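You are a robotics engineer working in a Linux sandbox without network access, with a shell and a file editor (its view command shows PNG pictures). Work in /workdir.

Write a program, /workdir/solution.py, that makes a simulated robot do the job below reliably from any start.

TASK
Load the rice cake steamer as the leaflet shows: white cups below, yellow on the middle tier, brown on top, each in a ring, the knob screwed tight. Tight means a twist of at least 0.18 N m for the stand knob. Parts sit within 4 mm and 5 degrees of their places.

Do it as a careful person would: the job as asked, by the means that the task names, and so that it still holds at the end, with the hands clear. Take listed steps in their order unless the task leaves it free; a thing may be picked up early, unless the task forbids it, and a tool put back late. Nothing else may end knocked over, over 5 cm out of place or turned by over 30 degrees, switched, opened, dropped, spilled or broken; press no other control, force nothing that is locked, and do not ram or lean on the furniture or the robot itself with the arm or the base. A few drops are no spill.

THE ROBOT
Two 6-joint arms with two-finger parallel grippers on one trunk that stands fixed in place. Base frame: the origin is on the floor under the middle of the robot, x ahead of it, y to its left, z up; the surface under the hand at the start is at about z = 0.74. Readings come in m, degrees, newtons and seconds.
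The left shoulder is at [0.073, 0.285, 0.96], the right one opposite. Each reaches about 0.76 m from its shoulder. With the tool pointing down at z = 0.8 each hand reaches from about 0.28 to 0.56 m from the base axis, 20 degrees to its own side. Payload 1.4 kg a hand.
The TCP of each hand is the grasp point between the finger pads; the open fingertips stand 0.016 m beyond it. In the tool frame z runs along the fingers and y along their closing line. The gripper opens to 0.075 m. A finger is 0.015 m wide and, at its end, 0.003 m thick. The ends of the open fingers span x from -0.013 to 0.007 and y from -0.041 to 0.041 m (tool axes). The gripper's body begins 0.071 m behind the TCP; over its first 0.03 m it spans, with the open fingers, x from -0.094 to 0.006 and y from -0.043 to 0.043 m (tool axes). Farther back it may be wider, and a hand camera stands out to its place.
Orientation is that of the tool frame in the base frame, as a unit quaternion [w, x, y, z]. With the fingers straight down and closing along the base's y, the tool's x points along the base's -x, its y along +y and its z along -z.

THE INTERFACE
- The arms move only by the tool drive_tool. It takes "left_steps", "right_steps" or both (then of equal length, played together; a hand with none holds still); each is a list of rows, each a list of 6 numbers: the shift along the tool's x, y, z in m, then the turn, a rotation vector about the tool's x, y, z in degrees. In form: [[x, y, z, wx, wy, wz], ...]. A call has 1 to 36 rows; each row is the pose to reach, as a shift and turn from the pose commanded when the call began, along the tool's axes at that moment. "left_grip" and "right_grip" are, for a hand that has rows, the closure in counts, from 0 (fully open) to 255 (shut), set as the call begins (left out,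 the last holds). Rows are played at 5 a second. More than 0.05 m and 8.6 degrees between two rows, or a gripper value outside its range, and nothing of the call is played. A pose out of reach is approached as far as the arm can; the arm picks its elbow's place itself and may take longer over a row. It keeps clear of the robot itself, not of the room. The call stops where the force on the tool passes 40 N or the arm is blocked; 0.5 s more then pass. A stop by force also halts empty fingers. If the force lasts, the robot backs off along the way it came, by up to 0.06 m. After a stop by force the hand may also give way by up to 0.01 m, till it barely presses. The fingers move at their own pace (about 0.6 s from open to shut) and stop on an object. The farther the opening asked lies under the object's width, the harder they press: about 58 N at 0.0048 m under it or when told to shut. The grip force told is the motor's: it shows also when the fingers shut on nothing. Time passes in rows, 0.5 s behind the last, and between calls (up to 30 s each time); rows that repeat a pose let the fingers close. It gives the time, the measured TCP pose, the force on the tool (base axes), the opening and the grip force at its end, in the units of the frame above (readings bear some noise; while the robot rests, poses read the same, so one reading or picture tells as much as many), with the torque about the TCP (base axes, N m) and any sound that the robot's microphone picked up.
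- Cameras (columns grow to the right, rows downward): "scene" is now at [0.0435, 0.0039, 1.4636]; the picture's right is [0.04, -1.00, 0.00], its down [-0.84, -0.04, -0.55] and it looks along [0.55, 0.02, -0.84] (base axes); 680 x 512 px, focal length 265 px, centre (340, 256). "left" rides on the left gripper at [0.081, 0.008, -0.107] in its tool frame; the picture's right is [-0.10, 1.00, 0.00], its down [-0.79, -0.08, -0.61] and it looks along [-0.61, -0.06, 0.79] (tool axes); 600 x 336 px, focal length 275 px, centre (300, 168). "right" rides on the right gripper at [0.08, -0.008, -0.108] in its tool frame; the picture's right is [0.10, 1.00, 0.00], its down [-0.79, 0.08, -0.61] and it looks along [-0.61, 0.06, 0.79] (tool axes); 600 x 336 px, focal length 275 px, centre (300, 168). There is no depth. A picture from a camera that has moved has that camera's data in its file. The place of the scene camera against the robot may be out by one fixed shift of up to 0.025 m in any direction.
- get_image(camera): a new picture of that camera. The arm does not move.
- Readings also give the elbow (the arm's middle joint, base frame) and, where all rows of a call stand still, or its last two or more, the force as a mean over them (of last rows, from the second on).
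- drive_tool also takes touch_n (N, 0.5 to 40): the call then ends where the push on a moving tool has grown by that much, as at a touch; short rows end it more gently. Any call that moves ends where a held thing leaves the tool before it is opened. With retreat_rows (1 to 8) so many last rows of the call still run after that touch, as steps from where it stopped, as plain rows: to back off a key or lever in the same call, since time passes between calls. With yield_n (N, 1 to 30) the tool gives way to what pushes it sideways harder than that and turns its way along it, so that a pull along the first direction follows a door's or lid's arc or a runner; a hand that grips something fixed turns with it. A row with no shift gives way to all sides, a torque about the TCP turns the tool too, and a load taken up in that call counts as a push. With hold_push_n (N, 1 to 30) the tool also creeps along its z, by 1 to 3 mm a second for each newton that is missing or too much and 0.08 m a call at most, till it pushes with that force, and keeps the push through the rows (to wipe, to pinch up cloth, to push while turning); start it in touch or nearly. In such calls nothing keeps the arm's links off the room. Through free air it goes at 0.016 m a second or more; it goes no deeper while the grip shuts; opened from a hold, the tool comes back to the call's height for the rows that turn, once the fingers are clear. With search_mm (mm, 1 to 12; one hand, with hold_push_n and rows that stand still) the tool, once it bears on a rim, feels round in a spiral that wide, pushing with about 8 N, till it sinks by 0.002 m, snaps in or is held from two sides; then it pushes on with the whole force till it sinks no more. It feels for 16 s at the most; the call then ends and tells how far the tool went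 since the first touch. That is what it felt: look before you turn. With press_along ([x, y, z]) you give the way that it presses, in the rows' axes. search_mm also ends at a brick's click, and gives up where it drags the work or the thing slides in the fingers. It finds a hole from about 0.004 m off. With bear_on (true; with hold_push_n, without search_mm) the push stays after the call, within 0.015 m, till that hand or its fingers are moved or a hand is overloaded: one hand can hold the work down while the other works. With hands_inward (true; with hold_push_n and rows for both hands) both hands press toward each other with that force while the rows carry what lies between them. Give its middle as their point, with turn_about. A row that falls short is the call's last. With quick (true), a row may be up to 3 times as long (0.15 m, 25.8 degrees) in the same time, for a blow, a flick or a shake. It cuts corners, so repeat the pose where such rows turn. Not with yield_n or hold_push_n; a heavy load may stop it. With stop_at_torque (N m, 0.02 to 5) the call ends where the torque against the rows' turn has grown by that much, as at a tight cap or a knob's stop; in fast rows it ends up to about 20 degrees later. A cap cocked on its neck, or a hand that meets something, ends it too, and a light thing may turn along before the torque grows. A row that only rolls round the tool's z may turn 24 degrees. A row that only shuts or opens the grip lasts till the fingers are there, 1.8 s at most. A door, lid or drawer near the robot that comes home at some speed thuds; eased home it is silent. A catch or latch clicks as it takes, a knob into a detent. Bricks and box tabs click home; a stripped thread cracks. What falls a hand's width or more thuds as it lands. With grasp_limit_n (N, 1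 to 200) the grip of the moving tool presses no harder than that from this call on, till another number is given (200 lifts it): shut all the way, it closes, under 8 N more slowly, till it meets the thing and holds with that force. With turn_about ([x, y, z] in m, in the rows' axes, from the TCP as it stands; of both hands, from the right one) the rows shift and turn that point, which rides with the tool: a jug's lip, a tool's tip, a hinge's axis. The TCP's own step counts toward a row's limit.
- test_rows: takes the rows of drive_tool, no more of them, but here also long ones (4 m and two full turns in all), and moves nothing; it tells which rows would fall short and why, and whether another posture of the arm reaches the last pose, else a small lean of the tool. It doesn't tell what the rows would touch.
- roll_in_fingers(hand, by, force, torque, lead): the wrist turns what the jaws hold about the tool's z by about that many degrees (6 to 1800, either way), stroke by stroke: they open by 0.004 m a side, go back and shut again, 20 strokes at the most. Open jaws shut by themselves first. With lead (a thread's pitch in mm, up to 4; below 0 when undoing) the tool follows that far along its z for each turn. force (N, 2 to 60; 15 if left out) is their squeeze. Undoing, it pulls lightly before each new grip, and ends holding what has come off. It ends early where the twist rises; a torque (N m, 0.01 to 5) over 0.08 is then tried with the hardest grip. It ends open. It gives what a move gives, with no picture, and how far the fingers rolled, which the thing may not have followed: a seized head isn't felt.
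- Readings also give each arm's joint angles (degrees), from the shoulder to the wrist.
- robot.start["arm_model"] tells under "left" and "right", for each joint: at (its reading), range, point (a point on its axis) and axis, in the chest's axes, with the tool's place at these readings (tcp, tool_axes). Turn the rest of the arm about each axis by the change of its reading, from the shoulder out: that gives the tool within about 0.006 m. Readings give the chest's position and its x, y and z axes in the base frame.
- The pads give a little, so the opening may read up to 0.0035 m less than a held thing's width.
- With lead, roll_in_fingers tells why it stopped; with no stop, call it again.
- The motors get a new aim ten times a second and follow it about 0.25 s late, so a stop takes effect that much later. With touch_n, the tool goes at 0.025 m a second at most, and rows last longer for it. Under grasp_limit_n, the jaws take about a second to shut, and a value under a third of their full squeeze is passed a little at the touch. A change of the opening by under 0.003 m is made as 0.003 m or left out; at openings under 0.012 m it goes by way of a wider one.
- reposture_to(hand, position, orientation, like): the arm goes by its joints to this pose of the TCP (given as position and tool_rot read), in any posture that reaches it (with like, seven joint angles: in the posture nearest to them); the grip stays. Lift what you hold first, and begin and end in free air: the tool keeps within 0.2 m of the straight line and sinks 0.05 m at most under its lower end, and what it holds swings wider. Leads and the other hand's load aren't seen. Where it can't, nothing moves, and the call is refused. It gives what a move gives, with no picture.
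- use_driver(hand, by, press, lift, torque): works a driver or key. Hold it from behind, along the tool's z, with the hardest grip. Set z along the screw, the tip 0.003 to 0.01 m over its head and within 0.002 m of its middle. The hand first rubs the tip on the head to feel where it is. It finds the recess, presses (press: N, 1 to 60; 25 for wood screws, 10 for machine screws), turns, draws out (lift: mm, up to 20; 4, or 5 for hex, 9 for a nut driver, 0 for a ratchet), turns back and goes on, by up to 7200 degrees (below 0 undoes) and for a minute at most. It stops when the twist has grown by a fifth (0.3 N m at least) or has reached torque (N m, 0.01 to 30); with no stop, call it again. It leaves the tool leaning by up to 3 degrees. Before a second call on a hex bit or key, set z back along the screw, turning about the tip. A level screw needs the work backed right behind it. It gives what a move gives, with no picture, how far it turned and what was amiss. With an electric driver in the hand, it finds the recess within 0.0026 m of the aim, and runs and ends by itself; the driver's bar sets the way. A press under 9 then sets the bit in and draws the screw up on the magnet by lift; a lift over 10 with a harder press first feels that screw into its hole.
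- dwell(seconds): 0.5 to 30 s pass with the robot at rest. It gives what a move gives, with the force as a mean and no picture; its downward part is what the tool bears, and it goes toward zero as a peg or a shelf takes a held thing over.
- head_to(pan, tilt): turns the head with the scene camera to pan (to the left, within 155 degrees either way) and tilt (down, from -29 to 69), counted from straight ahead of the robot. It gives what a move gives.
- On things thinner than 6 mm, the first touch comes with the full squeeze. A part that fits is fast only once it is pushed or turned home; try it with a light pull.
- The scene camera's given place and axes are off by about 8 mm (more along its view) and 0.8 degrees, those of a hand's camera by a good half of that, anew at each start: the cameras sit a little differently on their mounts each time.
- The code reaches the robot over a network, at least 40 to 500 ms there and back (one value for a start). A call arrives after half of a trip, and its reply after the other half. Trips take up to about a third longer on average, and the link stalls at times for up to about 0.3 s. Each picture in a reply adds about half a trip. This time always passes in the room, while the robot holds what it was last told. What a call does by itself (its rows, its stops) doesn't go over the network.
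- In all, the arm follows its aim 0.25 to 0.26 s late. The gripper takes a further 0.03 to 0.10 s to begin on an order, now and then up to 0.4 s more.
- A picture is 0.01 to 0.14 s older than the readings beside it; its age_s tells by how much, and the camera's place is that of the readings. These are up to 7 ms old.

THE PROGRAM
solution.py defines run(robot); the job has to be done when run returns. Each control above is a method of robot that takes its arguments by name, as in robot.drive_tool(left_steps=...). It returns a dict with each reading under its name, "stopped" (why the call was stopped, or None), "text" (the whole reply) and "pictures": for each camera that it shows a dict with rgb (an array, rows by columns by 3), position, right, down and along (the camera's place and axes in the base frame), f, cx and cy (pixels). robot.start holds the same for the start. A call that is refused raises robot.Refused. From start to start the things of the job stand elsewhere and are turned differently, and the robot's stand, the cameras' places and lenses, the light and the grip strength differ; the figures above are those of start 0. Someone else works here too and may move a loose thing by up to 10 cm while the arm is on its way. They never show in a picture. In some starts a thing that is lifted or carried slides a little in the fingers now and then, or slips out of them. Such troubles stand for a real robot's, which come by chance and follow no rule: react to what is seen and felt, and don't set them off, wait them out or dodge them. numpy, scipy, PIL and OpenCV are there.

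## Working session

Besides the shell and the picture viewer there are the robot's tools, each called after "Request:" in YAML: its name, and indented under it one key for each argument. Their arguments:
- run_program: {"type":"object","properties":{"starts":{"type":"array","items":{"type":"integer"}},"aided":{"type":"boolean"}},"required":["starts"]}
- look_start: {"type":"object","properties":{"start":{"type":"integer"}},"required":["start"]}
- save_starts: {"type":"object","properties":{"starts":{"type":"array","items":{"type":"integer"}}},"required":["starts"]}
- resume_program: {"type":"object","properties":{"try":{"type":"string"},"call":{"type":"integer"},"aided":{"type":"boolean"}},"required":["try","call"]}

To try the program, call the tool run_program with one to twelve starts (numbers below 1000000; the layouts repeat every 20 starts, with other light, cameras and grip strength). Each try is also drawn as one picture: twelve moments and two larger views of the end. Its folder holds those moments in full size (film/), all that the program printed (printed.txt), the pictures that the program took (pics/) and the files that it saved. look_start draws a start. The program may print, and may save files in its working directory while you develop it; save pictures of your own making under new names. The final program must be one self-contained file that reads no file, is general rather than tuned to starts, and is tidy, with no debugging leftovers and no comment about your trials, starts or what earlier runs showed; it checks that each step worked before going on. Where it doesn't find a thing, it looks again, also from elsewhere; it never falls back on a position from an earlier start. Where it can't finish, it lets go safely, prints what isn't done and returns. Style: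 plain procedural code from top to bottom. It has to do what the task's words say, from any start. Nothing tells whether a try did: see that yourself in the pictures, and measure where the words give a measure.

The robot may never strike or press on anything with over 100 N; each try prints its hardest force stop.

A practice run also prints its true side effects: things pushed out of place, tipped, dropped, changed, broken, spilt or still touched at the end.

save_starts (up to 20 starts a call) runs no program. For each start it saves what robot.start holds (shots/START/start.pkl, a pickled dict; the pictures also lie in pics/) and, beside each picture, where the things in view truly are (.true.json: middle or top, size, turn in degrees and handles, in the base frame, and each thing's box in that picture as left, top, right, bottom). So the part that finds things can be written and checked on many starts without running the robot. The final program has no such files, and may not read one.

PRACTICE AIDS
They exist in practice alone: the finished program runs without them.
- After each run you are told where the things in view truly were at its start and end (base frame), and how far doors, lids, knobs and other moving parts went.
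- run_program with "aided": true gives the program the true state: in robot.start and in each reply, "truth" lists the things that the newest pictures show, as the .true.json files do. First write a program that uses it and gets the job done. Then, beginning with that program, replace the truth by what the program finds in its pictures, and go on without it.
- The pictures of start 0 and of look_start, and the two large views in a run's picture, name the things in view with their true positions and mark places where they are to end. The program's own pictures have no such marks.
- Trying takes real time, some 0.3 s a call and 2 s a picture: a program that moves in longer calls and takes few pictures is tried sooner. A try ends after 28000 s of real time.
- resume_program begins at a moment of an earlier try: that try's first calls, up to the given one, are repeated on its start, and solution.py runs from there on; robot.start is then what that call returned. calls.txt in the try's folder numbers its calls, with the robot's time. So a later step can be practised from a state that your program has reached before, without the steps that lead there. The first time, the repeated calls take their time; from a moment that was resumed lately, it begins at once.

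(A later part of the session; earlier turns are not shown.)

```bash
cd /workdir; cat parts/40_move.py parts/50_calib.py
```

```text
# ---------------------------------------------------------------- moving

def read_place(reply, hand):
    w, x, y, z = reply[hand + "_tool_rot"]
    return np.array(reply[hand + "_position"]), Rotation.from_quat([x, y, z, w]).as_matrix()


def read_joints(reply, hand):
    """The motors' angles, refined by the finer reading of the TCP's place."""
    p, R = read_place(reply, hand)
    q = np.array(reply[hand + "_joint angles"])[[0, 1, 3, 4, 5, 6]] * [1, 1, 1, 1, -1, -1] + [0, 0, 0, 0, 90, 0]
    if hand == "left":
        q *= [-1, 1, 1, 1, -1, -1]
    places = forward(hand, q + np.vstack([np.zeros(6), 0.01 * np.eye(6)]))[0]
    slopes = (places[1:] - places[0]).T / 0.01
    return q + slopes.T @ np.linalg.solve(slopes @ slopes.T + 1e-6 * np.eye(3), p - places[0])


def new_arm(start, hand):
    q = read_joints(start, hand)
    p, R = forward(hand, q)
    view = make_view(start["pictures"][hand])
    mount = R.T @ (view["p"] - p), R.T @ view["R"]
    return {"hand": hand, "q": q, "aim": q, "aim_known": False, "errors": np.zeros(13), "told_mount": mount,
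            "mount": mount, "lag": JOINT_LAG.copy(), "nudge": 0.75 * JOINT_LAG, "opening": FULL_OPENING,
            "held": None, "reply": start}


def take_readings(job, reply):
    for hand, arm in job["arms"].items():
        q = read_joints(reply, hand)
        arm["aim"] = arm["aim"] if arm["aim_known"] else q
        arm.update(q=q - JOINT_GIVE * (arm["aim"] - q), opening=reply[hand + "_opening"], reply=reply)


def drive(job, arm, aims, opening=None, **options):
    """Play motor aims as rows. False where the robot cut the call short."""
    hand, aims = arm["hand"], list(aims)
    if opening is not None:
        options[hand + "_grip"] = int(np.clip(round(255 * (1 - opening / FULL_OPENING)), 0, 255))
    while aims:
        p0, R0 = forward(hand, arm["aim"])
        rows, last = [np.zeros(6)], arm["aim"]
        while aims and len(rows) <= 36 and np.linalg.norm(rows[-1][3:]) < 100:
            for share in (1, 0.5, 0.25, 0.1, 0.02):
                aim = last + share * (aims[0] - last)
                p, R = forward(hand, aim)
                row = np.r_[R0.T @ (p - p0), to_rotvec(R0.T @ R)]
                if np.linalg.norm((row - rows[-1])[:3]) < 0.049 and np.linalg.norm((row - rows[-1])[3:]) < 8.5:
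                    break
            if share == 1:
                aims.pop(0)
            rows.append(row)
            last = aim
        reply = job["robot"].drive_tool(**{hand + "_steps": np.array(rows[1:]).tolist()}, **options)
        cut_short = reply["stopped"] or "as far as the arm can" in reply["text"]
        arm["aim"] = last
        for either in job["arms"].values():
            either["aim_known"] &= not cut_short
        take_readings(job, reply)
        if cut_short:
            return False
    return True


def reset_aim(job, arm):
    """In free air, set the motors' aim to a known value."""
    q = np.clip(arm["q"], JOINT_LOW, JOINT_HIGH)
    p, R = forward(arm["hand"], q)
    x, y, z, w = Rotation.from_matrix(R).as_quat().tolist()
    try:
        reply = job["robot"].reposture_to(hand=arm["hand"], position=p.tolist(), orientation=[w, x, y, z])
    except job["robot"].Refused:
        return
    arm.update(aim=q, aim_known=not reply["stopped"])
    take_readings(job, reply)


def point_slopes(arm, point, q):
    """Where a point of the tool is, and how it moves with each joint."""
    p, R = true_place(arm, q + np.vstack([np.zeros(6), 0.01 * np.eye(6)]))
    places = p + R @ point
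    return places[0], (places[1:] - places[0]) / 0.01


def bearing_aim(arm, q):
    """The motor aims that bear the held thing, or press it down, at the angles q, friction aside."""
    held = arm["held"]
    if held is None:
        return q.copy()
    lift = WEIGHTS[held["kind"]] - held.get("press", 0)
    return q + JOINT_SOFTNESS * lift * np.degrees(point_slopes(arm, held["p"], q)[1][:, 2])


def lags(arm, q):
    """How far each joint stays behind its aim on its way back and forth; the shoulder's friction grows with the reach."""
    p, R = forward(arm["hand"], q)
    reach = flat_distance(p + R @ [-0.04, 0, -0.1], SHOULDER[arm["hand"]])
    return arm["lag"] * [1, (reach + 0.04) / 0.46, 1, 1, 1, 1]


def within_reach(q):
    """Joint angles with too straight an elbow bent again, which draws the wrist back toward the shoulder."""
    return q + np.maximum(JOINT_LOW[2] - q[..., 2:3], 0) * [0, -0.49, 1, -0.51, 0, 0]


def paced(arm, path):
    """Add rows to a path where the elbow is nearly straight: there the links catch up with the motors only slowly."""
    path = np.vstack([arm["q"], path])
    links = inverse(arm["hand"], *true_place(arm, path))
    bend = np.maximum(np.minimum(path[:, 2], links[:, 2]) - STRAIGHT_ELBOW, 10)
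    change = abs(np.diff(links - path, axis=0)).max(1) + abs(np.diff(4.5 / np.sin(np.radians(bend))))
    rows = np.r_[0, np.cumsum(np.maximum(change, 1))]
    times = np.linspace(0, rows[-1], int(rows[-1] + 1.7))[1:]
    return np.stack([np.interp(times, rows, angles) for angles in path.T], 1)


def follow(job, arm, path, opening=None, **options):
    """Follow motor angles, leading each joint by the lag that its friction causes."""
    path = paced(arm, within_reach(path))
    steps = np.diff(np.vstack([arm["q"], path]), axis=0)
    lead, aims = np.clip(arm["aim"] - bearing_aim(arm, arm["q"]), *lags(arm, arm["q"])), []
    for q, step in zip(path, steps):
        lead = np.clip(lead + 6 * step, *lags(arm, q))
        aims.append(np.clip(bearing_aim(arm, q) + lead, JOINT_LOW - 1.5, JOINT_HIGH + 1.5))
    done = drive(job, arm, aims + aims[-1:] * 2, opening, **options)
    if done and arm["aim_known"] and arm["held"] is None and np.linalg.norm(steps.sum(0)) > 25:
        ratio = (arm["aim"] - arm["q"]) / lags(arm, arm["q"])
        slid = (np.outer([-1, 1], steps[-3:].sum(0)) > 0.5) & (ratio > 0)
        arm["lag"] = np.clip(arm["lag"] * (1 + 0.15 * slid * (ratio - 1)) / JOINT_LAG, 0.5, 1.7) * JOINT_LAG
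    return done


def eased(start, end, rows):
    """Rows from start to end that begin and end gently."""
    pace = np.minimum(np.minimum(np.arange(rows) + 0.7, rows - np.arange(rows) - 0.6), 2.5)
    return start + (np.cumsum(pace) / pace.sum())[:, None] * (end - start)


def travel(job, arm, goal, opening=None):
    """Go to a pose by a clear route, once the other arm is out of the way."""
    other = job["arms"]["left" if arm["hand"] == "right" else "right"]
    if goal is not PARK[arm["hand"]] and not park(job, other):
        return False
    if not arm["aim_known"]:
        reset_aim(job, arm)
    route = plan_route(job, arm, goal)
    if route is None:
        return False
    stride = 0.042 if arm["held"] is None else 0.032
    legs = [eased(a, b, int(leg_length(a, b) / stride + 2.8)) for a, b in zip(route, route[1:]) if leg_length(a, b) > 0.001]
    polar = np.vstack(legs + [route[-1]])
    return follow(job, arm, joints_for(arm, from_polar(arm["hand"], polar)), opening)


def straight(job, arm, goal, stride=0.012, opening=None):
    """Go to a nearby pose in a straight line."""
    start = true_pose(arm)
    goal = np.r_[goal[:3], start[3] + wrap(goal[3] - start[3]), goal[4:]]
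    rows = int(max(np.linalg.norm(goal[:3] - start[:3]) / stride, np.linalg.norm(goal[3:] - start[3:]) / 5) + 2.5)
    return follow(job, arm, joints_for(arm, eased(start, goal, rows)), opening)


def slack(arm):
    """The motor aims that leave every joint where it is, in the middle of its friction."""
    return bearing_aim(arm, arm["q"]) + lags(arm, arm["q"]).mean(0)


def landing(arm, point, q, z):
    """Where a point of the tool comes down to the height z if the shoulder alone lowers the arm."""
    place, slopes = point_slopes(arm, point, q)
    return place if z is None else place + slopes[1] * (z - place[2]) / slopes[1, 2]


def swung_up(arm, pose, height):
    """The pose from which the shoulder alone lowers the arm by this height to a given pose."""
    q = joints_for(arm, pose)
    q[1] += height / point_slopes(arm, GRIP_POINT, q)[1][1, 2]
    return pose_of(*true_place(arm, q))


def trim(job, arm, point, target, tolerance, sinking=False):
    """Bring a point of the tool over a target with the two wrist joints, each with a run-up against its friction."""
    rest = slack(arm)
    for attempt in range(10):
        here, *moved = [landing(arm, point, arm["q"] + 0.1 * step, target[2] if sinking else None)[:2]
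                        for step in np.vstack([np.zeros(6), np.eye(6)[3:5]])]
        if flat_distance(here, target) < tolerance * (1 + attempt // 3 / 2):
            return True
        slopes = (np.array(moved) - here) / 0.1
        change = np.linalg.solve(slopes.T, target[:2] - here)
        if abs(change).max() > 4.5:
            return False
        joints = 3 + np.flatnonzero(abs(change) * np.linalg.norm(slopes, axis=1) > tolerance / 2)
        way, goal = np.sign(change[joints - 3]), arm["q"][joints] + change[joints - 3]
        rest[3:5] = slack(arm)[3:5]
        side, back, final = (way > 0).astype(int), rest.copy(), rest.copy()
        aim = bearing_aim(arm, arm["q"])[joints] + change[joints - 3]
        back[joints], final[joints] = aim - 1.3 * way + arm["lag"][1 - side, joints], aim + arm["nudge"][side, joints]
        if not drive(job, arm, [back] * 2 + [final] * 3):
            return False
        arm["nudge"][side, joints] += 0.6 * np.clip(goal - arm["q"][joints], -0.7, 0.7)
    return False


def sink(job, arm, point, z, beyond=0.8):
    """Lower the arm by its shoulder alone till a point of the tool is at the height z or rests on something."""
    for push in (beyond, beyond + 1.0):
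        place, slopes = point_slopes(arm, point, arm["q"])
        start, shoulder, lag = slack(arm), bearing_aim(arm, arm["q"])[1], lags(arm, arm["q"])[1, 1]
        start[1] = max(arm["aim"][1], shoulder + 0.7 * lag)
        end = np.r_[start[0], shoulder + (z - place[2]) / slopes[1, 2] + lag + push, start[2:]]
        if not drive(job, arm, list(np.linspace(start, end, 6)) + [end]) or point_slopes(arm, point, arm["q"])[0][2] < z + 0.002:
            break
    return point_slopes(arm, point, arm["q"])[0]


def settle(job, arm):
    """Wait till the arm is at rest."""
    for _ in range(5):
        before = true_place(arm)[0]
        take_readings(job, job["robot"].dwell(seconds=0.5))
        if np.linalg.norm(true_place(arm)[0] - before) < 0.0003:
            break


def look(job, arm):
    """A picture from the resting hand's camera, placed where that camera really is."""
    settle(job, arm)
    view = make_view(job["robot"].get_image(camera=arm["hand"])["pictures"][arm["hand"]])
    p, R = true_place(arm)
    return dict(view, p=p + R @ arm["mount"][0], R=R @ arm["mount"][1], q=arm["q"])


def look_from_head(job):
    view = make_view(job["robot"].get_image(camera="scene")["pictures"]["scene"])
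    return dict(view, p=view["p"] + job["head_error"][:3], R=from_rotvec(job["head_error"][3:]) @ view["R"])


def park(job, arm):
    return np.linalg.norm(true_pose(arm)[:3] - PARK[arm["hand"]][:3]) < 0.03 or travel(job, arm, PARK[arm["hand"]])


# ---------------------------------------------------------------- the table, seen from the head

def table_map(view, z):
    """The picture laid out on the table's grid, as if all that it shows were at height z."""
    X, Y = np.meshgrid(GRID_X, GRID_Y, indexing="ij")
    return sample(view["rgb"], project(view, np.stack([X, Y, np.full(X.shape, z)], -1)))


def map_room(job, view):
    """Find the mat, the foot of the leaflet behind it and the limit to the right."""
    image = cv2.GaussianBlur(table_map(view, MAT_Z), (0, 0), 1)
    lit = image.mean(2) > 20
    job["cast"] = np.median(warmth(image)[lit & (warmth(image) < np.percentile(warmth(image)[lit], 3) + 0.2)]) + 0.66
    warm = warmth(image) - job["cast"]
    rows, columns = np.nonzero(ndimage.binary_opening((warm < -0.42) & lit, disc(4)))
    if len(rows) < 5000:
        return False
    blue = GRID_X[rows] + 1j * GRID_Y[columns]
    boxes = [(w, np.percentile((blue / w).real, [0.4, 99.6]), np.percentile((blue / w).imag, [0.2, 99.8]))
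             for w in np.exp(1j * np.radians(np.arange(-15, 15.1, 0.5)))]
    w, (near, far), (right, left) = min(boxes, key=lambda box: np.ptp(box[1]) * np.ptp(box[2]))
    grid = (GRID_X[:, None] + 1j * GRID_Y) / w
    job["mat"] = np.minimum.reduce([grid.real - near, far - grid.real, grid.imag - right, left - grid.imag])
    job["front"] = w, near
    job["wall"] = (w * (near + 1j * right)).imag - 0.3
    pale = (abs(warm) < 0.35) & lit & (grid.real > far + 0.02) & (grid.imag > right) & (grid.imag < left)
    pale = ndimage.binary_opening(ndimage.binary_closing(pale, disc(2)), np.ones((8, 35)))
    job["back"] = ndimage.minimum_filter1d(np.where(pale.any(0), GRID_X[pale.argmax(0)], 1.0), 41)
    return True


def ground_under(job, point):
    """The height of the mat or the table at a point."""
    return MAT_Z if job["mat"][abs(GRID_X - point[0]).argmin(), abs(GRID_Y - point[1]).argmin()] > 0 else TABLE_Z


def steel_discs(job, view, count):
    """The rough middles of the plates: grey discs on a coloured ground."""
    image = table_map(view, MAT_Z + 0.01)
    grey = ((abs(warmth(image) - job["cast"]) < 0.3) & (image.mean(2) > 0.75 * np.median(image.mean(2)[job["mat"] > 0]))).astype(np.float32)
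    inner, outer = np.pad(disc(38), 12).astype(np.float32), disc(50).astype(np.float32)
    outer[np.pad(disc(45), 5) > 0] = 0
    score = cv2.filter2D(grey, -1, inner / inner.sum() - outer / outer.sum()) * (job["mat"] > -0.04)
    middles = []
    while len(middles) < count and score.max() > 0.4:
        i, j = np.unravel_index(score.argmax(), score.shape)
        middles.append(np.array([GRID_X[i], GRID_Y[j], MAT_Z + 0.01]))
        cv2.circle(score, (int(j), int(i)), 70, 0, -1)
    return middles


def post_contrast(view, middle):
    """How clearly a thin bar rises from a plate's middle."""
    foot, tip = project(view, middle + np.outer([0.06, 0.135], UP))
    across = np.array([tip[1] - foot[1], foot[0] - tip[0]]) / np.linalg.norm(tip - foot)
    unit = view["f"] * POST_R / np.linalg.norm(middle + 0.1 * UP - view["p"])
    strip = sample(view["rgb"], np.linspace(foot, tip, 24)[:, None] + np.outer(np.arange(-12, 13) * unit / 2, across))
    bend = np.linalg.norm(strip[:, 4:-4] - (strip[:, :-8] + strip[:, 8:]) / 2, axis=2)
    return float(np.percentile(bend[:, 4:-4], 30, axis=0).max())


# ---------------------------------------------------------------- calibration

def viewpoint(job, arm, target, distance=0.2, heading=None, tilt=None):
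    """A free pose from which the hand's camera sees the target in front of its fingers."""
    hand = arm["hand"]
    toward = bearing(target - SHOULDER[hand])
    grid = np.stack(np.meshgrid(toward + np.arange(-105, 106, 15.0), np.arange(-20, 46, 10.0), [0.0],
                                distance * np.array([1, 1.2, 1.45, 1.75, 2.1])), -1).reshape(-1, 4)
    R = axes_of(np.c_[np.zeros((len(grid), 3)), grid[:, :3]])
    sight = np.array([-0.4, 0, 0.917])
    poses = np.c_[target - (R @ sight) * grid[:, 3:] - R @ arm["mount"][0], grid[:, :3]]
    cost = grid[:, 3] / distance * 60 + abs(grid[:, 1] - (5 if tilt is None else tilt))
    cost += abs(wrap(grid[:, 0] - (true_pose(arm)[3] if heading is None else toward + heading))) * (0.1 if heading is None else 0.6)
    cost += 1.5 * np.maximum(60 - joints_for(arm, poses)[:, 2], 0)
    fit = (joint_room(arm, poses) > 5) & (np.hypot(*(poses[:, :2] - SHOULDER[hand][:2]).T) > 0.2)
    poses, cost = poses[fit], cost[fit]
    if len(poses):
        fit = clearance(job, arm, poses, body_points(arm), obstacles(job)) > job["doubt"]
        poses, cost = poses[fit], cost[fit]
    return poses[cost.argmin()] if len(poses) else None


def sighting(view, found, **labels):
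    """A plate's pose in the camera's axes, weighted by how well it is known."""
    to_camera = np.kron(np.eye(2), view["R"].T)
    cov = to_camera @ found["cov"] @ to_camera.T
    if "hand" in labels:
        cov += np.diag([0.0005] * 3 + [0.002] * 3) ** 2
    return dict(labels, p=view["R"].T @ (found["p"] - view["p"]), R=view["R"].T @ found["R"],
                weight=np.linalg.cholesky(np.linalg.inv(cov)).T)


def adjust(job, head, sightings, mounts, plates):
    """Fit the joints' offsets, the cameras' mounts and the plates' poses to all sightings."""
    def mount_of(hand, x):
        place, axes = job["arms"][hand]["told_mount"]
        return place + x[:3], from_rotvec(x[3:]) @ axes

    def misfit(x):
        arms, head_error, poses = dict(zip(HANDS, x[:38].reshape(2, 19))), x[38:44], x[44:].reshape(-1, 6)
        rows = []
        for seen in sightings:
            if "hand" in seen:
                p, R = real_forward(seen["hand"], arms[seen["hand"]], seen["q"])
                place, axes = mount_of(seen["hand"], arms[seen["hand"]][13:])
                p, R = p + R @ place, R @ axes
            else:
                p, R = head["p"] + head_error[:3], from_rotvec(head_error[3:]) @ head["R"]
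            pose = poses[seen["plate"]]
            plate = from_rotvec([*pose[3:5], 0]) @ turn(2, pose[5])
            plate = plate @ turn(2, 90 * np.round(bearing((plate.T @ R @ seen["R"])[:, 0]) / 90))
            rows.append(seen["weight"] @ np.r_[R.T @ (pose[:3] - p) - seen["p"], cv2.Rodrigues(R.T @ plate @ seen["R"].T)[0][:, 0]])
        for hand, errors in arms.items():
            tips, ahead = np.array([[0.0055, 0.0388, 0.016], [0.0055, -0.0388, 0.016]]), np.array([0.0, 30, 90, 60, 0, 0])
            (place, axes), (seen_place, seen_axes) = mount_of(hand, errors[13:]), mount_of(hand, mounts[hand])
            rows += [(errors[:10] - [0, 0, 0, 0, 0, 0, 0.45, 0.7, 0, 0]) / [1, 0.8, 1, 4, 4, 4, 0.2, 0.3, 0.7, 0.7], errors[16:] / 0.4,
                     (real_forward(hand, errors, ahead)[0] - forward(hand, ahead)[0]) / 0.003,
                     ((tips - place) @ axes - (tips - seen_place) @ seen_axes).ravel() / 0.0004]
        rows += [head_error / [0.015, 0.015, 0.015, 0.7, 0.7, 0.7],
                 (poses[0, 2:5] - [MAT_Z + STAND_PLATE_H, 0, 0]) / [0.0005, 0.05, 0.05]]
        return np.concatenate(rows)

    start = np.concatenate([np.r_[job["arms"][h]["errors"], mounts[h]] for h in HANDS] + [job["head_error"]]
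                           + [np.r_[plate["p"], 0, 0, bearing(plate["R"][:, 0])] for plate in plates])
    scale = np.concatenate([[1] * 10 + [0.003] * 6 + [1] * 3] * 2 + [[0.003] * 3 + [1] * 3] * (1 + len(plates)))
    x = least_squares(misfit, start, x_scale=scale, max_nfev=8).x
    fit = least_squares(misfit, x, x_scale=scale, loss="soft_l1", f_scale=2, max_nfev=8)
    for hand, errors in zip(HANDS, fit.x[:38].reshape(2, 19)):
        job["arms"][hand].update(errors=errors[:13], mount=mount_of(hand, errors[13:]))
    job["head_error"] = fit.x[38:44]
    for plate, pose in zip(plates, fit.x[44:].reshape(-1, 6)):
        plate.update(p=pose[:3], R=from_rotvec([*pose[3:5], 0]) @ turn(2, pose[5]))
    return np.linalg.norm(fit.fun[:6 * len(sightings)].reshape(-1, 6), axis=1)


def calibrate(job):
    """Find the plates, and use them to learn where the hands and cameras really are."""
    job["head_error"] = np.zeros(6)
    for arm in job["arms"].values():
        park(job, arm)
        arm.update(errors=np.zeros(13), mount=arm["told_mount"])
    head = look_from_head(job)
    middles = steel_discs(job, head, 3) if map_room(job, head) else []
    if len(middles) < 3:
        return False
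    middles.sort(key=lambda middle: -post_contrast(head, middle))
    plates, sightings = [], []
    for index, middle in enumerate(middles):
        p = onto_plane(head, project(head, middle), UP * (MAT_Z + (PLATE_THICK if index else STAND_PLATE_H)))
        plates.append({"kind": "tier", "p": p, "R": np.eye(3)})
        seen = find_plate(head, p, reach=0.02)
        if seen:
            sightings.append(sighting(head, seen, plate=index))
            plates[-1]["R"] = seen["R"]
    job.update(top=plates[0], things=plates[1:], doubt=0.035, clutter=[(*plates[0]["p"][:2], 0.03, MAT_Z + 0.17), (0.4, 0.0, 1.0, MAT_Z + 0.05)])
    mounts = {}
    for hand, arm in job["arms"].items():
        views = [make_view(job["robot"].start["pictures"][hand])]
        tour = [(0, -50, 0), (0, 0, 25), (0, 50, 0), (0, 0, -10)] + [(1, -60, 10), (2, 60, -10)] * (hand == "left")
        for index, heading, tilt in tour:
            pose = viewpoint(job, arm, plates[index]["p"], 0.24, heading, tilt)
            if pose is not None and travel(job, arm, pose):
                views.append(look(job, arm))
                for number, plate in enumerate(plates):
                    seen = find_plate(views[-1], plate["p"], reach=0.08, least=9)
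                    if seen:
                        sightings.append(sighting(views[-1], seen, plate=number, hand=hand, q=views[-1]["q"]))
        park(job, arm)
        mounts[hand], contrast = find_mount(arm, views)
        if contrast < 0.1 or sum(seen.get("hand") == hand for seen in sightings) < 2:
            return False
    misses = adjust(job, head, sightings, mounts, plates)
    job.update(doubt=0.022, clutter=[])
    return misses.max() < 12 and map_room(job, look_from_head(job))
```

```bash
cd /workdir; cat parts/55_find.py parts/60_plan.py
```

```text
# ---------------------------------------------------------------- finding the loose things

def on_table(job):
    """The part of the grid where loose things can be."""
    grid = np.dstack(np.meshgrid(GRID_X, GRID_Y, indexing="ij"))
    return (job["mat"] > -0.25) & (grid[..., 0] < job["back"] - 0.02) & (from_front(job, grid) > -0.035)


def batter_colour(view, cup):
    """The colour inside a cup, or None where it is no batter's."""
    inside = cup["p"] + np.vstack([circle(r, 0, 12) for r in (0.004, 0.009, 0.014)]) @ cup["R"].T
    rgb = sample(view["rgb"], project(view, inside)[None])[0] + 6
    tints = np.log(rgb[:, :2] / rgb[:, 1:]) * [2, 1]
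    gaps = np.linalg.norm(TINTS * [2, 1] - np.median(tints, 0), axis=2).min(0)
    uneven = np.percentile(np.linalg.norm(tints - np.median(tints, 0), axis=1), 70)
    too_dark = gaps.argmin() == 0 and np.median(rgb) < 0.9 * np.median(view["rgb"])
    return None if gaps.min() + 2 * uneven > 0.7 or too_dark else COLOURS[gaps.argmin()]


def darkness(view, knobs):
    """How much darker the picture is at each of these places than all round it."""
    def brightness(radius):
        return sample(view["rgb"].max(2) + 5, project(view, knobs[:, None] + circle(radius, -0.012, 10)))

    return 1 - np.percentile(brightness(0.006), 40, axis=1) / np.maximum(np.percentile(brightness(0.034), 35, axis=1), 1)


def resting_poses(job, height):
    """Every pose in which a thing can stand: on the mat, on the table, or leaning over the mat's edge."""
    X, Y = np.meshgrid(GRID_X, GRID_Y, indexing="ij")
    mat, outward = job["mat"], -np.dstack(np.gradient(job["mat"], GRID))
    centres, axes = [], []
    for where, z, slope in ((mat > -0.01, MAT_Z, 0), (mat < -0.01, TABLE_Z, 0), (abs(mat + 0.02) < 0.025, 0.745, 0.38)):
        where &= on_table(job)
        centres.append(np.c_[X[where], Y[where], np.full(where.sum(), z + height)])
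        axes.append(np.c_[slope * outward[where], np.ones(where.sum())])
    axes = np.vstack(axes)
    return np.vstack(centres), axes / np.linalg.norm(axes, axis=1)[:, None]


def in_sight(job, view, points):
    """Which of the points lie in the picture, and neither on a plate nor behind the loaded stand."""
    pixels, seen = project(view, points), in_picture(view, points, 8)
    for tier in job["things"]:
        if tier["kind"] == "tier":
            seen &= np.hypot(*(points - tier["p"]).T[:2]) > PLATE_R + 0.005
    for z in np.linspace(MAT_Z + 0.025, job["top"]["p"][2] + (CUP_H if job["filled"] else 0.008), 4):
        seen &= np.hypot(*(onto_plane(view, pixels, UP * z) - job["top"]["p"]).T[:2]) > PLATE_R
    return seen


def table_poses(job, view, kind):
    """The resting poses of a cup or the knob that a picture could show."""
    centres, axes = resting_poses(job, HEIGHTS[kind])
    seen = in_sight(job, view, centres)
    return centres[seen], axes[seen]


def stand_poses(job):
    """Poses in which a cup may come to rest on the top plate, clear of the filled rings: upright or leaning."""
    g = np.arange(-0.09, 0.09, 0.003)
    places = job["top"]["p"] + np.array([(x, y, CUP_H) for x in g for y in g if 0.025 < np.hypot(x, y) < 0.09])
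    for ring in job["filled"]:
        places = places[np.hypot(*(places - ring_place(job, ring)).T[:2]) > 0.03]
    axes = np.vstack([UP, circle(0.3, 0.954, 8), circle(0.6, 0.8, 10)])
    return np.vstack([places + UP * (0.001 + 0.017 * np.hypot(*axis[:2])) for axis in axes]), np.repeat(axes, len(places), 0)


def find_loose(view, kind, centres, axes):
    """The cups or knobs that a picture seems to show in or near any of these poses, the likeliest first."""
    seen = (facing(view, centres, axes) > SIDE_ON) & (np.linalg.norm(view["p"] - centres, axis=1) < (0.4 if "q" in view else 1.5))
    centres, axes, found = centres[seen], axes[seen], []
    marks = np.full(len(centres) + 1, -1.0)
    for i in range(0, len(centres), 8000):
        part = slice(i, min(i + 8000, len(centres)))
        marks[part] = outline_marks(view, kind, centres[part], axes[part], "q" in view, 24)
        if kind == "knob":
            marks[part] *= np.clip(darkness(view, centres[part]) / 0.4, 0, 1)
    for _ in range(22 if kind == "cup" else 4):
        best = marks.argmax()
        if marks[best] < 0.15:
            break
        marks[:-1][np.hypot(*(centres - centres[best]).T[:2]) < 0.04] = -1
        thing = fit_outline(view, kind, centres[best], axes_along(axes[best]), 0.003, 3 if axes[best, 2] > 0.99 else 8)
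        thing["colour"] = batter_colour(view, thing) if kind == "cup" else None
        if (thing["colour"] or kind == "knob") and shows_batter(view, thing["p"], thing["R"]):
            found.append(thing)
    return sorted(found, key=lambda thing: -thing["mark"])


def beyond_fingers(view, points):
    """Which points are close to a hand's camera, in the part of its picture that the hand does not cover."""
    inside = in_picture(view, points, 20) & (project(view, points)[:, 1] < view["c"][1] - 15)
    return inside & (np.linalg.norm(view["p"] - points, axis=1) < 0.33)


def find_leaning(job, view):
    """An unlisted cup that a close picture shows leaning away from the camera, its batter out of sight, or None."""
    centres, axes = table_poses(job, view, "cup")
    fit = beyond_fingers(view, centres) & (facing(view, centres, axes) < 2 * SIDE_ON) & (axes[:, 2] < 0.99)
    for cup in loose(job, "cup"):
        fit &= np.hypot(*(centres - cup["p"]).T[:2]) > 0.04
    if not fit.any():
        return None
    best = np.flatnonzero(fit)[whole_parts(view, centres[fit], axes[fit], True, 12)[0].mean(2).min(0).argmax()]
    cup = fit_outline(view, "cup", centres[best], axes_along(axes[best]), 0.003, 8, whole=True)
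    return cup if cup["mark"] > FAIR and part_marks(view, cup).min() > 0.2 else None


def find_fallen_cup(job, view):
    """The cup that a close picture shows most clearly on its side or upside down, on the table or the top plate, or None."""
    X, Y = np.meshgrid(GRID_X[::2], GRID_Y[::2], indexing="ij")
    mat, plate = job["mat"][::2, ::2], job["top"]["p"]
    ground = np.where(np.hypot(X - plate[0], Y - plate[1]) < PLATE_R, plate[2] + 0.002, np.where(mat > 0, MAT_Z, TABLE_Z))
    places = np.dstack([X, Y, ground + CUP_H / 2])[on_table(job)[::2, ::2]]
    places = places[beyond_fingers(view, places)]
    places = places[in_sight(job, view, places + 0.007 * UP) | (places[:, 2] > MAT_Z + 0.025)]
    if len(places) == 0:
        return None
    small = {"rgb": cv2.pyrDown(view["rgb"]), "f": view["f"] / 2, "c": view["c"] / 2, "p": view["p"], "R": view["R"]}
    found = []
    for axes, lift, tries in ((circle(0.983, 0.182, 16), 0.007, 8), (circle(0.01, -1, 1), 0, 4)):
        rims = places + lift * UP + CUP_H / 2 * axes[:, None]
        marks = np.array([whole_marks(small, "cup", centres, axis, True, 12) for centres, axis in zip(rims, axes)])
        for _ in range(tries):
            way, best = np.unravel_index(marks.argmax(), marks.shape)
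            marks[:, np.hypot(*(places - places[best]).T[:2]) < 0.025] = -1
            cup = fit_outline(view, "cup", rims[way, best], axes_along(axes[way]), 0.003, 8 if lift else 4)
            rim, foot, *sides = part_marks(view, cup)
            if cup["mark"] > FAIR and min(rim, foot, max(sides) - 0.1) > 0.25 and cup["R"][:, 2] @ axes[way] > 0.95:
                upright = onto_plane(view, project(view, middle_of(cup)), places[best]) + CUP_H / 2 * UP
                if cup["mark"] > fit_outline(view, "cup", upright, np.eye(3), [0.008, 0.008, 0.004], 2)["mark"] - 0.03:
                    found.append(cup)
    return max(found, key=lambda cup: cup["mark"], default=None)


def find_fallen_knob(job, view):
    """The knob, if a close picture shows it much more clearly on its side or upside down than upright, or None."""
    found = []
    for seen in find_loose(view, "knob", *table_poses(job, view, "knob"))[:2]:
        middle = onto_plane(view, project(view, middle_of(seen)), UP * (ground_under(job, seen["p"]) + KNOB_H / 2 + 0.001))
        upright, *fallen = [fit_outline(view, "knob", middle + KNOB_H / 2 * axis, axes_along(axis), [0.004, 0.004, 0.001], 9, whole=True)
                            for axis in np.vstack([UP, circle(0.01, -1, 1), circle(0.99, 0.14, 8)])]
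        found += [knob for knob in fallen if is_fallen(knob) and knob["mark"] > max(FAIR, upright["mark"] + 0.07)]
    return max(found, key=lambda knob: knob["mark"], default=None)


def loose(job, kind, colour=None):
    return [thing for thing in job["things"] if thing["kind"] == kind and colour in (None, thing.get("colour"))]


def is_fallen(thing):
    return lean(thing["R"]) > FALLEN


def forget(job, thing):
    job["things"] = [other for other in job["things"] if other is not thing]


def cups_left(job, colour):
    """How many cups of a colour have yet to go on the stand."""
    level = COLOURS.index(colour)
    return 0 if level < job["level"] else 4 - len(job["filled"]) * (level == job["level"])


def missing(job):
    """What has yet to go on the stand and is not listed on the table."""
    cups = [colour for colour in COLOURS if len(loose(job, "cup", colour)) < cups_left(job, colour)]
    return cups + ["knob"] * (not loose(job, "knob")) + ["tier"] * (len(loose(job, "tier")) < 2 - job["level"])


def notice(job, view, kinds=("cup",)):
    """Bring the list of loose things up to date with a picture. True if it shows one that was not listed there."""
    fresh = False
    for kind in kinds:
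        for seen in find_loose(view, kind, *table_poses(job, view, kind)):
            near = [thing for thing in job["things"] if thing["kind"] != "tier" and flat_distance(thing["p"], seen["p"]) < 0.035]
            if seen["mark"] > SURE and not near and not (kind == "knob" and loose(job, "knob")):
                job["things"].append(seen)
                fresh = True
            elif seen["mark"] > 0.6 and near and np.linalg.norm(seen["p"] - view["p"]) < 0.3:
                if near[0].get("colour") == seen["colour"] and not is_fallen(near[0]):
                    near[0].update(p=seen["p"], R=seen["R"], lost=False)
    return fresh


def list_cup(job, cup):
    """List a cup, if one was found, as the next of those missing, in place of any listed there."""
    if cup is not None:
        for other in loose(job, "cup"):
            if flat_distance(middle_of(other), middle_of(cup)) < 0.03:
                forget(job, other)
        job["things"] += [dict(cup, colour=colour) for colour in missing(job)[:1] if colour in COLOURS]


def notice_stray(job, view, kind):
    """List a cup or the knob that a close picture shows fallen over, or a cup out of its ring on the stand."""
    if kind == "cup":
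        strays = [cup for cup in find_loose(view, "cup", *stand_poses(job))
                  if cup["mark"] > SURE and cup["colour"] == COLOURS[job["level"]]
                  and all(flat_distance(cup["p"], ring_place(job, ring)) > 0.025 for ring in job["filled"])]
        list_cup(job, strays[0] if strays else find_fallen_cup(job, view))
    elif kind == "knob":
        knob = find_fallen_knob(job, view)
        if knob is not None:
            job["things"] = [thing for thing in job["things"] if thing["kind"] != "knob"] + [knob]


def notice_tier(job, view, place):
    """List a tier that a close picture shows near a place, flat or leaning on something, unless it is listed already."""
    for reach, height, tilt in ((0.04, 0, 5), (0.11, 0, 5), (0.08, 0.02, 12)):
        seen = find_plate(view, np.r_[place[:2], MAT_Z + height], reach=reach, spread=[0.05, 0.05, 0.01], tilt=tilt, least=9)
        if seen and seen["p"][2] < MAT_Z + height + 0.015 and all(flat_distance(seen["p"], plate["p"]) > 0.1 for plate in [job["top"]] + loose(job, "tier")):
            job["things"].append({"kind": "tier", "p": seen["p"], "R": seen["R"]})


def nearer_arms(job, place):
    return sorted(job["arms"].values(), key=lambda arm: flat_distance(SHOULDER[arm["hand"]], place))


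def look_at(job, target, distance=0.22, heading=None, tilt=None):
    """A close picture of a place from the nearer hand that can see it, or None."""
    for arm in nearer_arms(job, target):
        pose = viewpoint(job, arm, target, distance, heading, tilt)
        if pose is not None and travel(job, arm, pose, FULL_OPENING):
            return look(job, arm)
    return None


def search_places(job, first):
    """Places all over the mat and along its edges: those near a given place first, or else those beyond the other cups."""
    X, Y = np.meshgrid(GRID_X[30::65], GRID_Y[30::80], indexing="ij")
    near = (job["mat"][30::65, 30::80] > -0.09) & (X < job["back"][30::80])
    middle = np.mean([thing["p"] for thing in job["things"] if thing["kind"] != "tier"] or [job["top"]["p"]], 0) + [0.2, 0, 0]
    return sorted(np.c_[X[near], Y[near], np.full(near.sum(), MAT_Z + 0.02)], key=lambda p: flat_distance(p, (first + [middle])[0]))


def see_top(job, view):
    """Correct the top plate's pose by a picture. False if the picture does not show enough of it."""
    top = job["top"]
    for reach, spread, holes in ((0.012, 0.003, 5), (0.11, 0.03, 9)):
        seen = find_plate(view, top["p"], top["R"], reach, [spread, spread, 0.0015], 0.7, holes)
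        if seen and abs(seen["p"][2] - top["p"][2]) < 0.006 and (seen["holes"] >= 9 or abs(bearing((top["R"].T @ seen["R"])[:, 0])) < 3):
            top.update(p=seen["p"], R=turn(2, bearing(seen["R"][:, 0])))
            return True
    shift = few_holes(view, top) if "q" in view else None
    if shift is not None:
        top["p"] = top["p"] + top["R"][:, :2] @ shift
    return shift is not None


def find_stand(job, arm):
    """Look for the stand from high up all round its last place, without tilting what the hand holds."""
    heading, tilt, side = to_polar(arm["hand"], true_pose(arm))[3:] if arm["held"] else np.zeros(3)
    places = np.r_[job["top"]["p"][:2], 0.975] + np.vstack([circle(0.09, 0, 5), circle(0.19, 0, 7)])
    poses = [np.r_[p, bearing(p - SHOULDER[arm["hand"]]) + heading, tilt, side] for p in places]
    poses.sort(key=lambda pose: flat_distance(pose[:3] + axes_of(pose) @ [-0.08, 0, 0.16], job["top"]["p"]))
    found, clutter = False, job["clutter"]
    if true_pose(arm)[2] < 0.95:
        rise(job, arm, 0.96 - true_pose(arm)[2])
    job["clutter"] = clutter + [(*job["top"]["p"][:2], 0.11, POST_TOP)]
    for pose in poses:
        if not found and joint_room(arm, pose) > 2 and travel(job, arm, pose):
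            found = see_top(job, look(job, arm))
    job["clutter"] = clutter
    return found


def keep_hidden(job, former):
    """List again what the head does not show, where there is no doubt about it. Gives the places of the rest."""
    unseen = [thing for thing in former if all(flat_distance(thing["p"], other["p"]) > 0.025 for other in job["things"])]
    for kind, colour, count in [("knob", None, 1)] + [("cup", colour, cups_left(job, colour)) for colour in COLOURS]:
        alike = [thing for thing in unseen if thing["kind"] == kind and thing.get("colour") == colour]
        if len(alike) + len(loose(job, kind, colour)) == count:
            job["things"] += [thing for thing in alike if not thing.get("lost")]
    unseen.sort(key=lambda thing: not thing.get("lost"))
    return [thing["p"] for thing in unseen if not any(thing is other for other in job["things"])]


def survey(job):
    """List the loose things anew: from the head, and from the hands for whatever the head does not show."""
    for arm in job["arms"].values():
        park(job, arm)
    head = look_from_head(job)
    if job["surveys"] and not see_top(job, head):
        find_stand(job, nearer_arms(job, job["top"]["p"])[0])
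    discs = [p for p in steel_discs(job, head, 3) if flat_distance(p, job["top"]["p"]) > 0.13]
    former = job["things"]
    kept = [tier for tier in loose(job, "tier") if any(flat_distance(p, tier["p"]) < 0.02 for p in discs) and not tier.get("lost")]
    kept += [thing for thing in former if is_fallen(thing) and not thing.get("lost")]
    job.update(things=kept, stale=False, surveys=job["surveys"] + 1, clutter=[(0.4, 0.0, 1.0, MAT_Z + 0.05)])
    notice(job, head, ("cup", "knob"))
    likely = [p for p in discs * ("tier" in missing(job)) if all(flat_distance(p, tier["p"]) > 0.025 for tier in loose(job, "tier"))]
    likely += keep_hidden(job, former)
    for count, place in enumerate(likely + likely[:1] * 2 + search_places(job, likely), job["surveys"]):
        view = look_at(job, place, heading=(-60, 0, 60)[count % 3], tilt=-10) if missing(job) else None
        if view is not None:
            if "tier" in missing(job):
                notice_tier(job, view, place)
            notice(job, view, ("cup", "knob"))
            if set(missing(job)) & set(COLOURS):
                list_cup(job, find_leaning(job, view))
            if job["surveys"] > 1 and missing(job):
                notice_stray(job, view, "cup" if missing(job)[0] in COLOURS else missing(job)[0])
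    job["clutter"] = []
    return not missing(job)


# ---------------------------------------------------------------- choosing a grip

def pose_at(point, angles, tool_point=GRIP_POINT):
    """The poses with these angles that put a point of the tool at a point of the room."""
    angles = np.asarray(angles, float)
    R = axes_of(np.concatenate([np.zeros(angles.shape), angles], -1))
    return np.concatenate([point - R @ tool_point, angles], -1)


def rate_poses(job, arm, poses, opening, skip=None, lift=HOVER):
    """A mark for each working pose, from its room to move and its gap to other things; under 0 is unfit."""
    marks, points, cylinders = np.full(len(poses), -9.0), hand_points(arm["hand"], opening), obstacles(job, skip)
    room = np.minimum(joint_room(arm, poses), joint_room(arm, raised(poses, lift)) + 1)
    fit, tips = room > 0, points[:, 2] > -0.005
    if fit.any():
        gap = np.minimum(clearance(job, arm, poses[fit], points[~tips], cylinders),
                         clearance(job, arm, raised(poses[fit], 0.008), points[tips], cylinders))
        marks[fit] = np.minimum(np.minimum(room[fit] / 10, 1), np.minimum((gap - 0.002) / 0.01, 1))
    return marks


def rate_grips(job, arm, poses, opening, skip=None, lift=HOVER):
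    """As rate_poses, but marked down: an awkward hand, a camera over the robot's own base, a pose like one that has failed."""
    marks = rate_poses(job, arm, poses, opening, skip, lift)
    heading, tilt = wrap(poses[:, 3] - bearing(poses - np.r_[SHOULDER[arm["hand"]], 0, 0, 0])), poses[:, 4]
    favour = 1 - abs(heading) / 900 - abs(tilt - 5) / 150 - 0.3 * (tilt > 35)
    favour *= np.where((poses[:, :3] + axes_of(poses) @ arm["mount"][0])[:, 0] < 0.17, 0.3, 1)
    for hand, pose in job["failures"]:
        alike = (np.linalg.norm(poses[:, :3] - pose[:3], axis=1) < 0.02) & (hand == arm["hand"])
        favour *= 1 - alike * np.where(abs(wrap(poses[:, 3] - pose[3])) + abs(tilt - pose[4]) < 30, 0.5, 0.1)
    return marks * np.where(marks > 0, np.maximum(favour, 0.01), 1)


def grip_table(job, arm, point, opening, skip=None, lift=HOVER):
    """Poses that grip at a point, and their marks, in rows of one tilt and columns of one heading."""
    tilt, heading = np.meshgrid(TILTS, HEADINGS, indexing="ij")
    poses = pose_at(point, np.dstack([bearing(point - SHOULDER[arm["hand"]]) + heading, tilt, 0 * tilt]))
    return poses, rate_grips(job, arm, poses.reshape(-1, 6), opening, skip, lift).reshape(tilt.shape)


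def best_grips(job, arm, point, kind, thing=None, lift=HOVER):
    """For each tilt, the best pose for taking or leaving a thing that is gripped at this point, and its mark."""
    poses, marks = grip_table(job, arm, point, OPENINGS[kind], thing, lift)
    return poses[np.arange(len(TILTS)), marks.argmax(1)], marks.max(1)


def righting_grip(job, arm, thing):
    """The best angles to grip a thing across its width however it lies, so that the hand can right it, and their mark."""
    heading, tilt = (grid.ravel() for grid in np.meshgrid(np.arange(0, 360, 6.0), np.arange(-180, 180, 5.0)))
    angles = pose_of(np.zeros(3), thing["R"] @ turn(2, heading) @ turn(1, -tilt) @ DOWN)[:, 3:]
    fit = (angles[:, 1] >= TILTS[0]) & (angles[:, 1] <= TILTS[-1] + 11) & (abs(angles[:, 2]) < 13)
    marks = rate_grips(job, arm, pose_at(grip_place(thing), angles[fit]), OPENINGS[thing["kind"]], thing)
    left_over = np.maximum(abs(tilt[fit] - 7) - 30 - 90 * (lean(thing["R"]) > UPTURNED), 0)
    marks *= (1 - abs(angles[fit, 2]) / 60) / (1 + (left_over / 20) ** 2)
    return angles[fit][marks.argmax()], marks.max()


def crosswise_grip(job, arm, thing):
    """The best angles to grip a lying thing round its middle at any heading, from end to end if need be, and their mark."""
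    poses, marks = grip_table(job, arm, grip_place(dict(thing, grip=-HEIGHTS[thing["kind"]] / 2)), OPENINGS[thing["kind"]], thing)
    skew = (axes_of(poses)[..., 1] @ thing["R"][:, 2]) ** 2
    marks *= 0.08 * (1 - 2 * skew * (1 - skew))
    return poses.reshape(-1, 6)[marks.argmax(), 3:], marks.max()


def is_lying(thing):
    return FALLEN < lean(thing["R"]) < UPTURNED


def grip_place(thing):
    """Where a thing is gripped: on its axis, but a lying knob just over it, so that the fingertips clear the mat."""
    over = 0.004 if thing["kind"] == "knob" and is_lying(thing) else 0
    return thing["p"] + thing.get("grip", GRIP_HEIGHTS[thing["kind"]]) * thing["R"][:, 2] + over * UP


def standing_grip(kind, spot):
    """Where a thing is gripped that stands upright on a spot."""
    return spot + UP * (HEIGHTS[kind] + GRIP_HEIGHTS[kind])


def best_pair(takes, leaves):
    """The mark of the best tilt for taking a thing and leaving it, and the angles for both."""
    marks = np.minimum(takes[1], leaves[1])
    return marks.max(), takes[0][marks.argmax(), 3:], leaves[0][marks.argmax(), 3:]


def spot_cost(job, spot, near):
    """A place's distance from a given one, and more for lying close to the table's front edge."""
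    return flat_distance(spot, near) + 2 * max(0.08 - from_front(job, spot), 0)


def free_spots(job, near, radius, count):
    """Clear places of some radius on the mat, the nearest to a given place first."""
    X, Y = np.meshgrid(GRID_X[::12], GRID_Y[::12], indexing="ij")
    room = job["mat"][::12, ::12] - 0.012
    for x, y, size, _ in obstacles(job):
        room = np.minimum(room, np.hypot(X - x, Y - y) - size - 0.02)
    spots = np.c_[X[room > radius], Y[room > radius], np.full((room > radius).sum(), MAT_Z)]
    return sorted(spots, key=lambda spot: spot_cost(job, spot, near))[:count]


def plan_move(job, things, seats):
    """The best move of one of these things to one of the seats {name: place}, or to a stop on the mat, or None.

    It is (arm, thing, angles to take it, angles to leave it, the seat's name or None, the place).
    """
    if not things:
        return None
    kind, arms = things[0]["kind"], job["arms"]
    takes = {(hand, i): best_grips(job, arms[hand], grip_place(thing), kind, thing) for hand in HANDS for i, thing in enumerate(things)}
    leaves = {(hand, name): best_grips(job, arms[hand], standing_grip(kind, seat), kind, lift=0.035) for hand in HANDS for name, seat in seats.items()}
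    ease = {name: max(leaves[hand, name][1].max() for hand in HANDS) for name in seats}
    options = []
    for (hand, i), take in takes.items():
        for name, seat in seats.items():
            mark, first, last = best_pair(take, leaves[hand, name])
            if mark > max(0.1, min(0.45, 0.8 * ease[name], 0.8 * max(takes[h, i][1].max() for h in HANDS))):
                options.append((mark - 1.5 * ease[name], (arms[hand], things[i], first, last, name, seat)))
    for spot in [] if options else free_spots(job, np.array([0.42, 0.02]), CUP_R, 40):
        there = {hand: best_grips(job, arms[hand], standing_grip(kind, spot), kind) for hand in HANDS}
        onward = max(best_pair(there[hand], leave)[0] for (hand, _), leave in leaves.items())
        for (hand, i), take in takes.items():
            mark, first, last = best_pair(take, there[hand])
            if min(mark, onward) > 0:
                options.append((min(mark, onward) + 0.2 * (mark + onward), (arms[hand], things[i], first, last, None, spot)))
        if options and max(option[0] for option in options) > 0.95:
            break
    return max(options, key=lambda option: option[0])[1] if options else None
```

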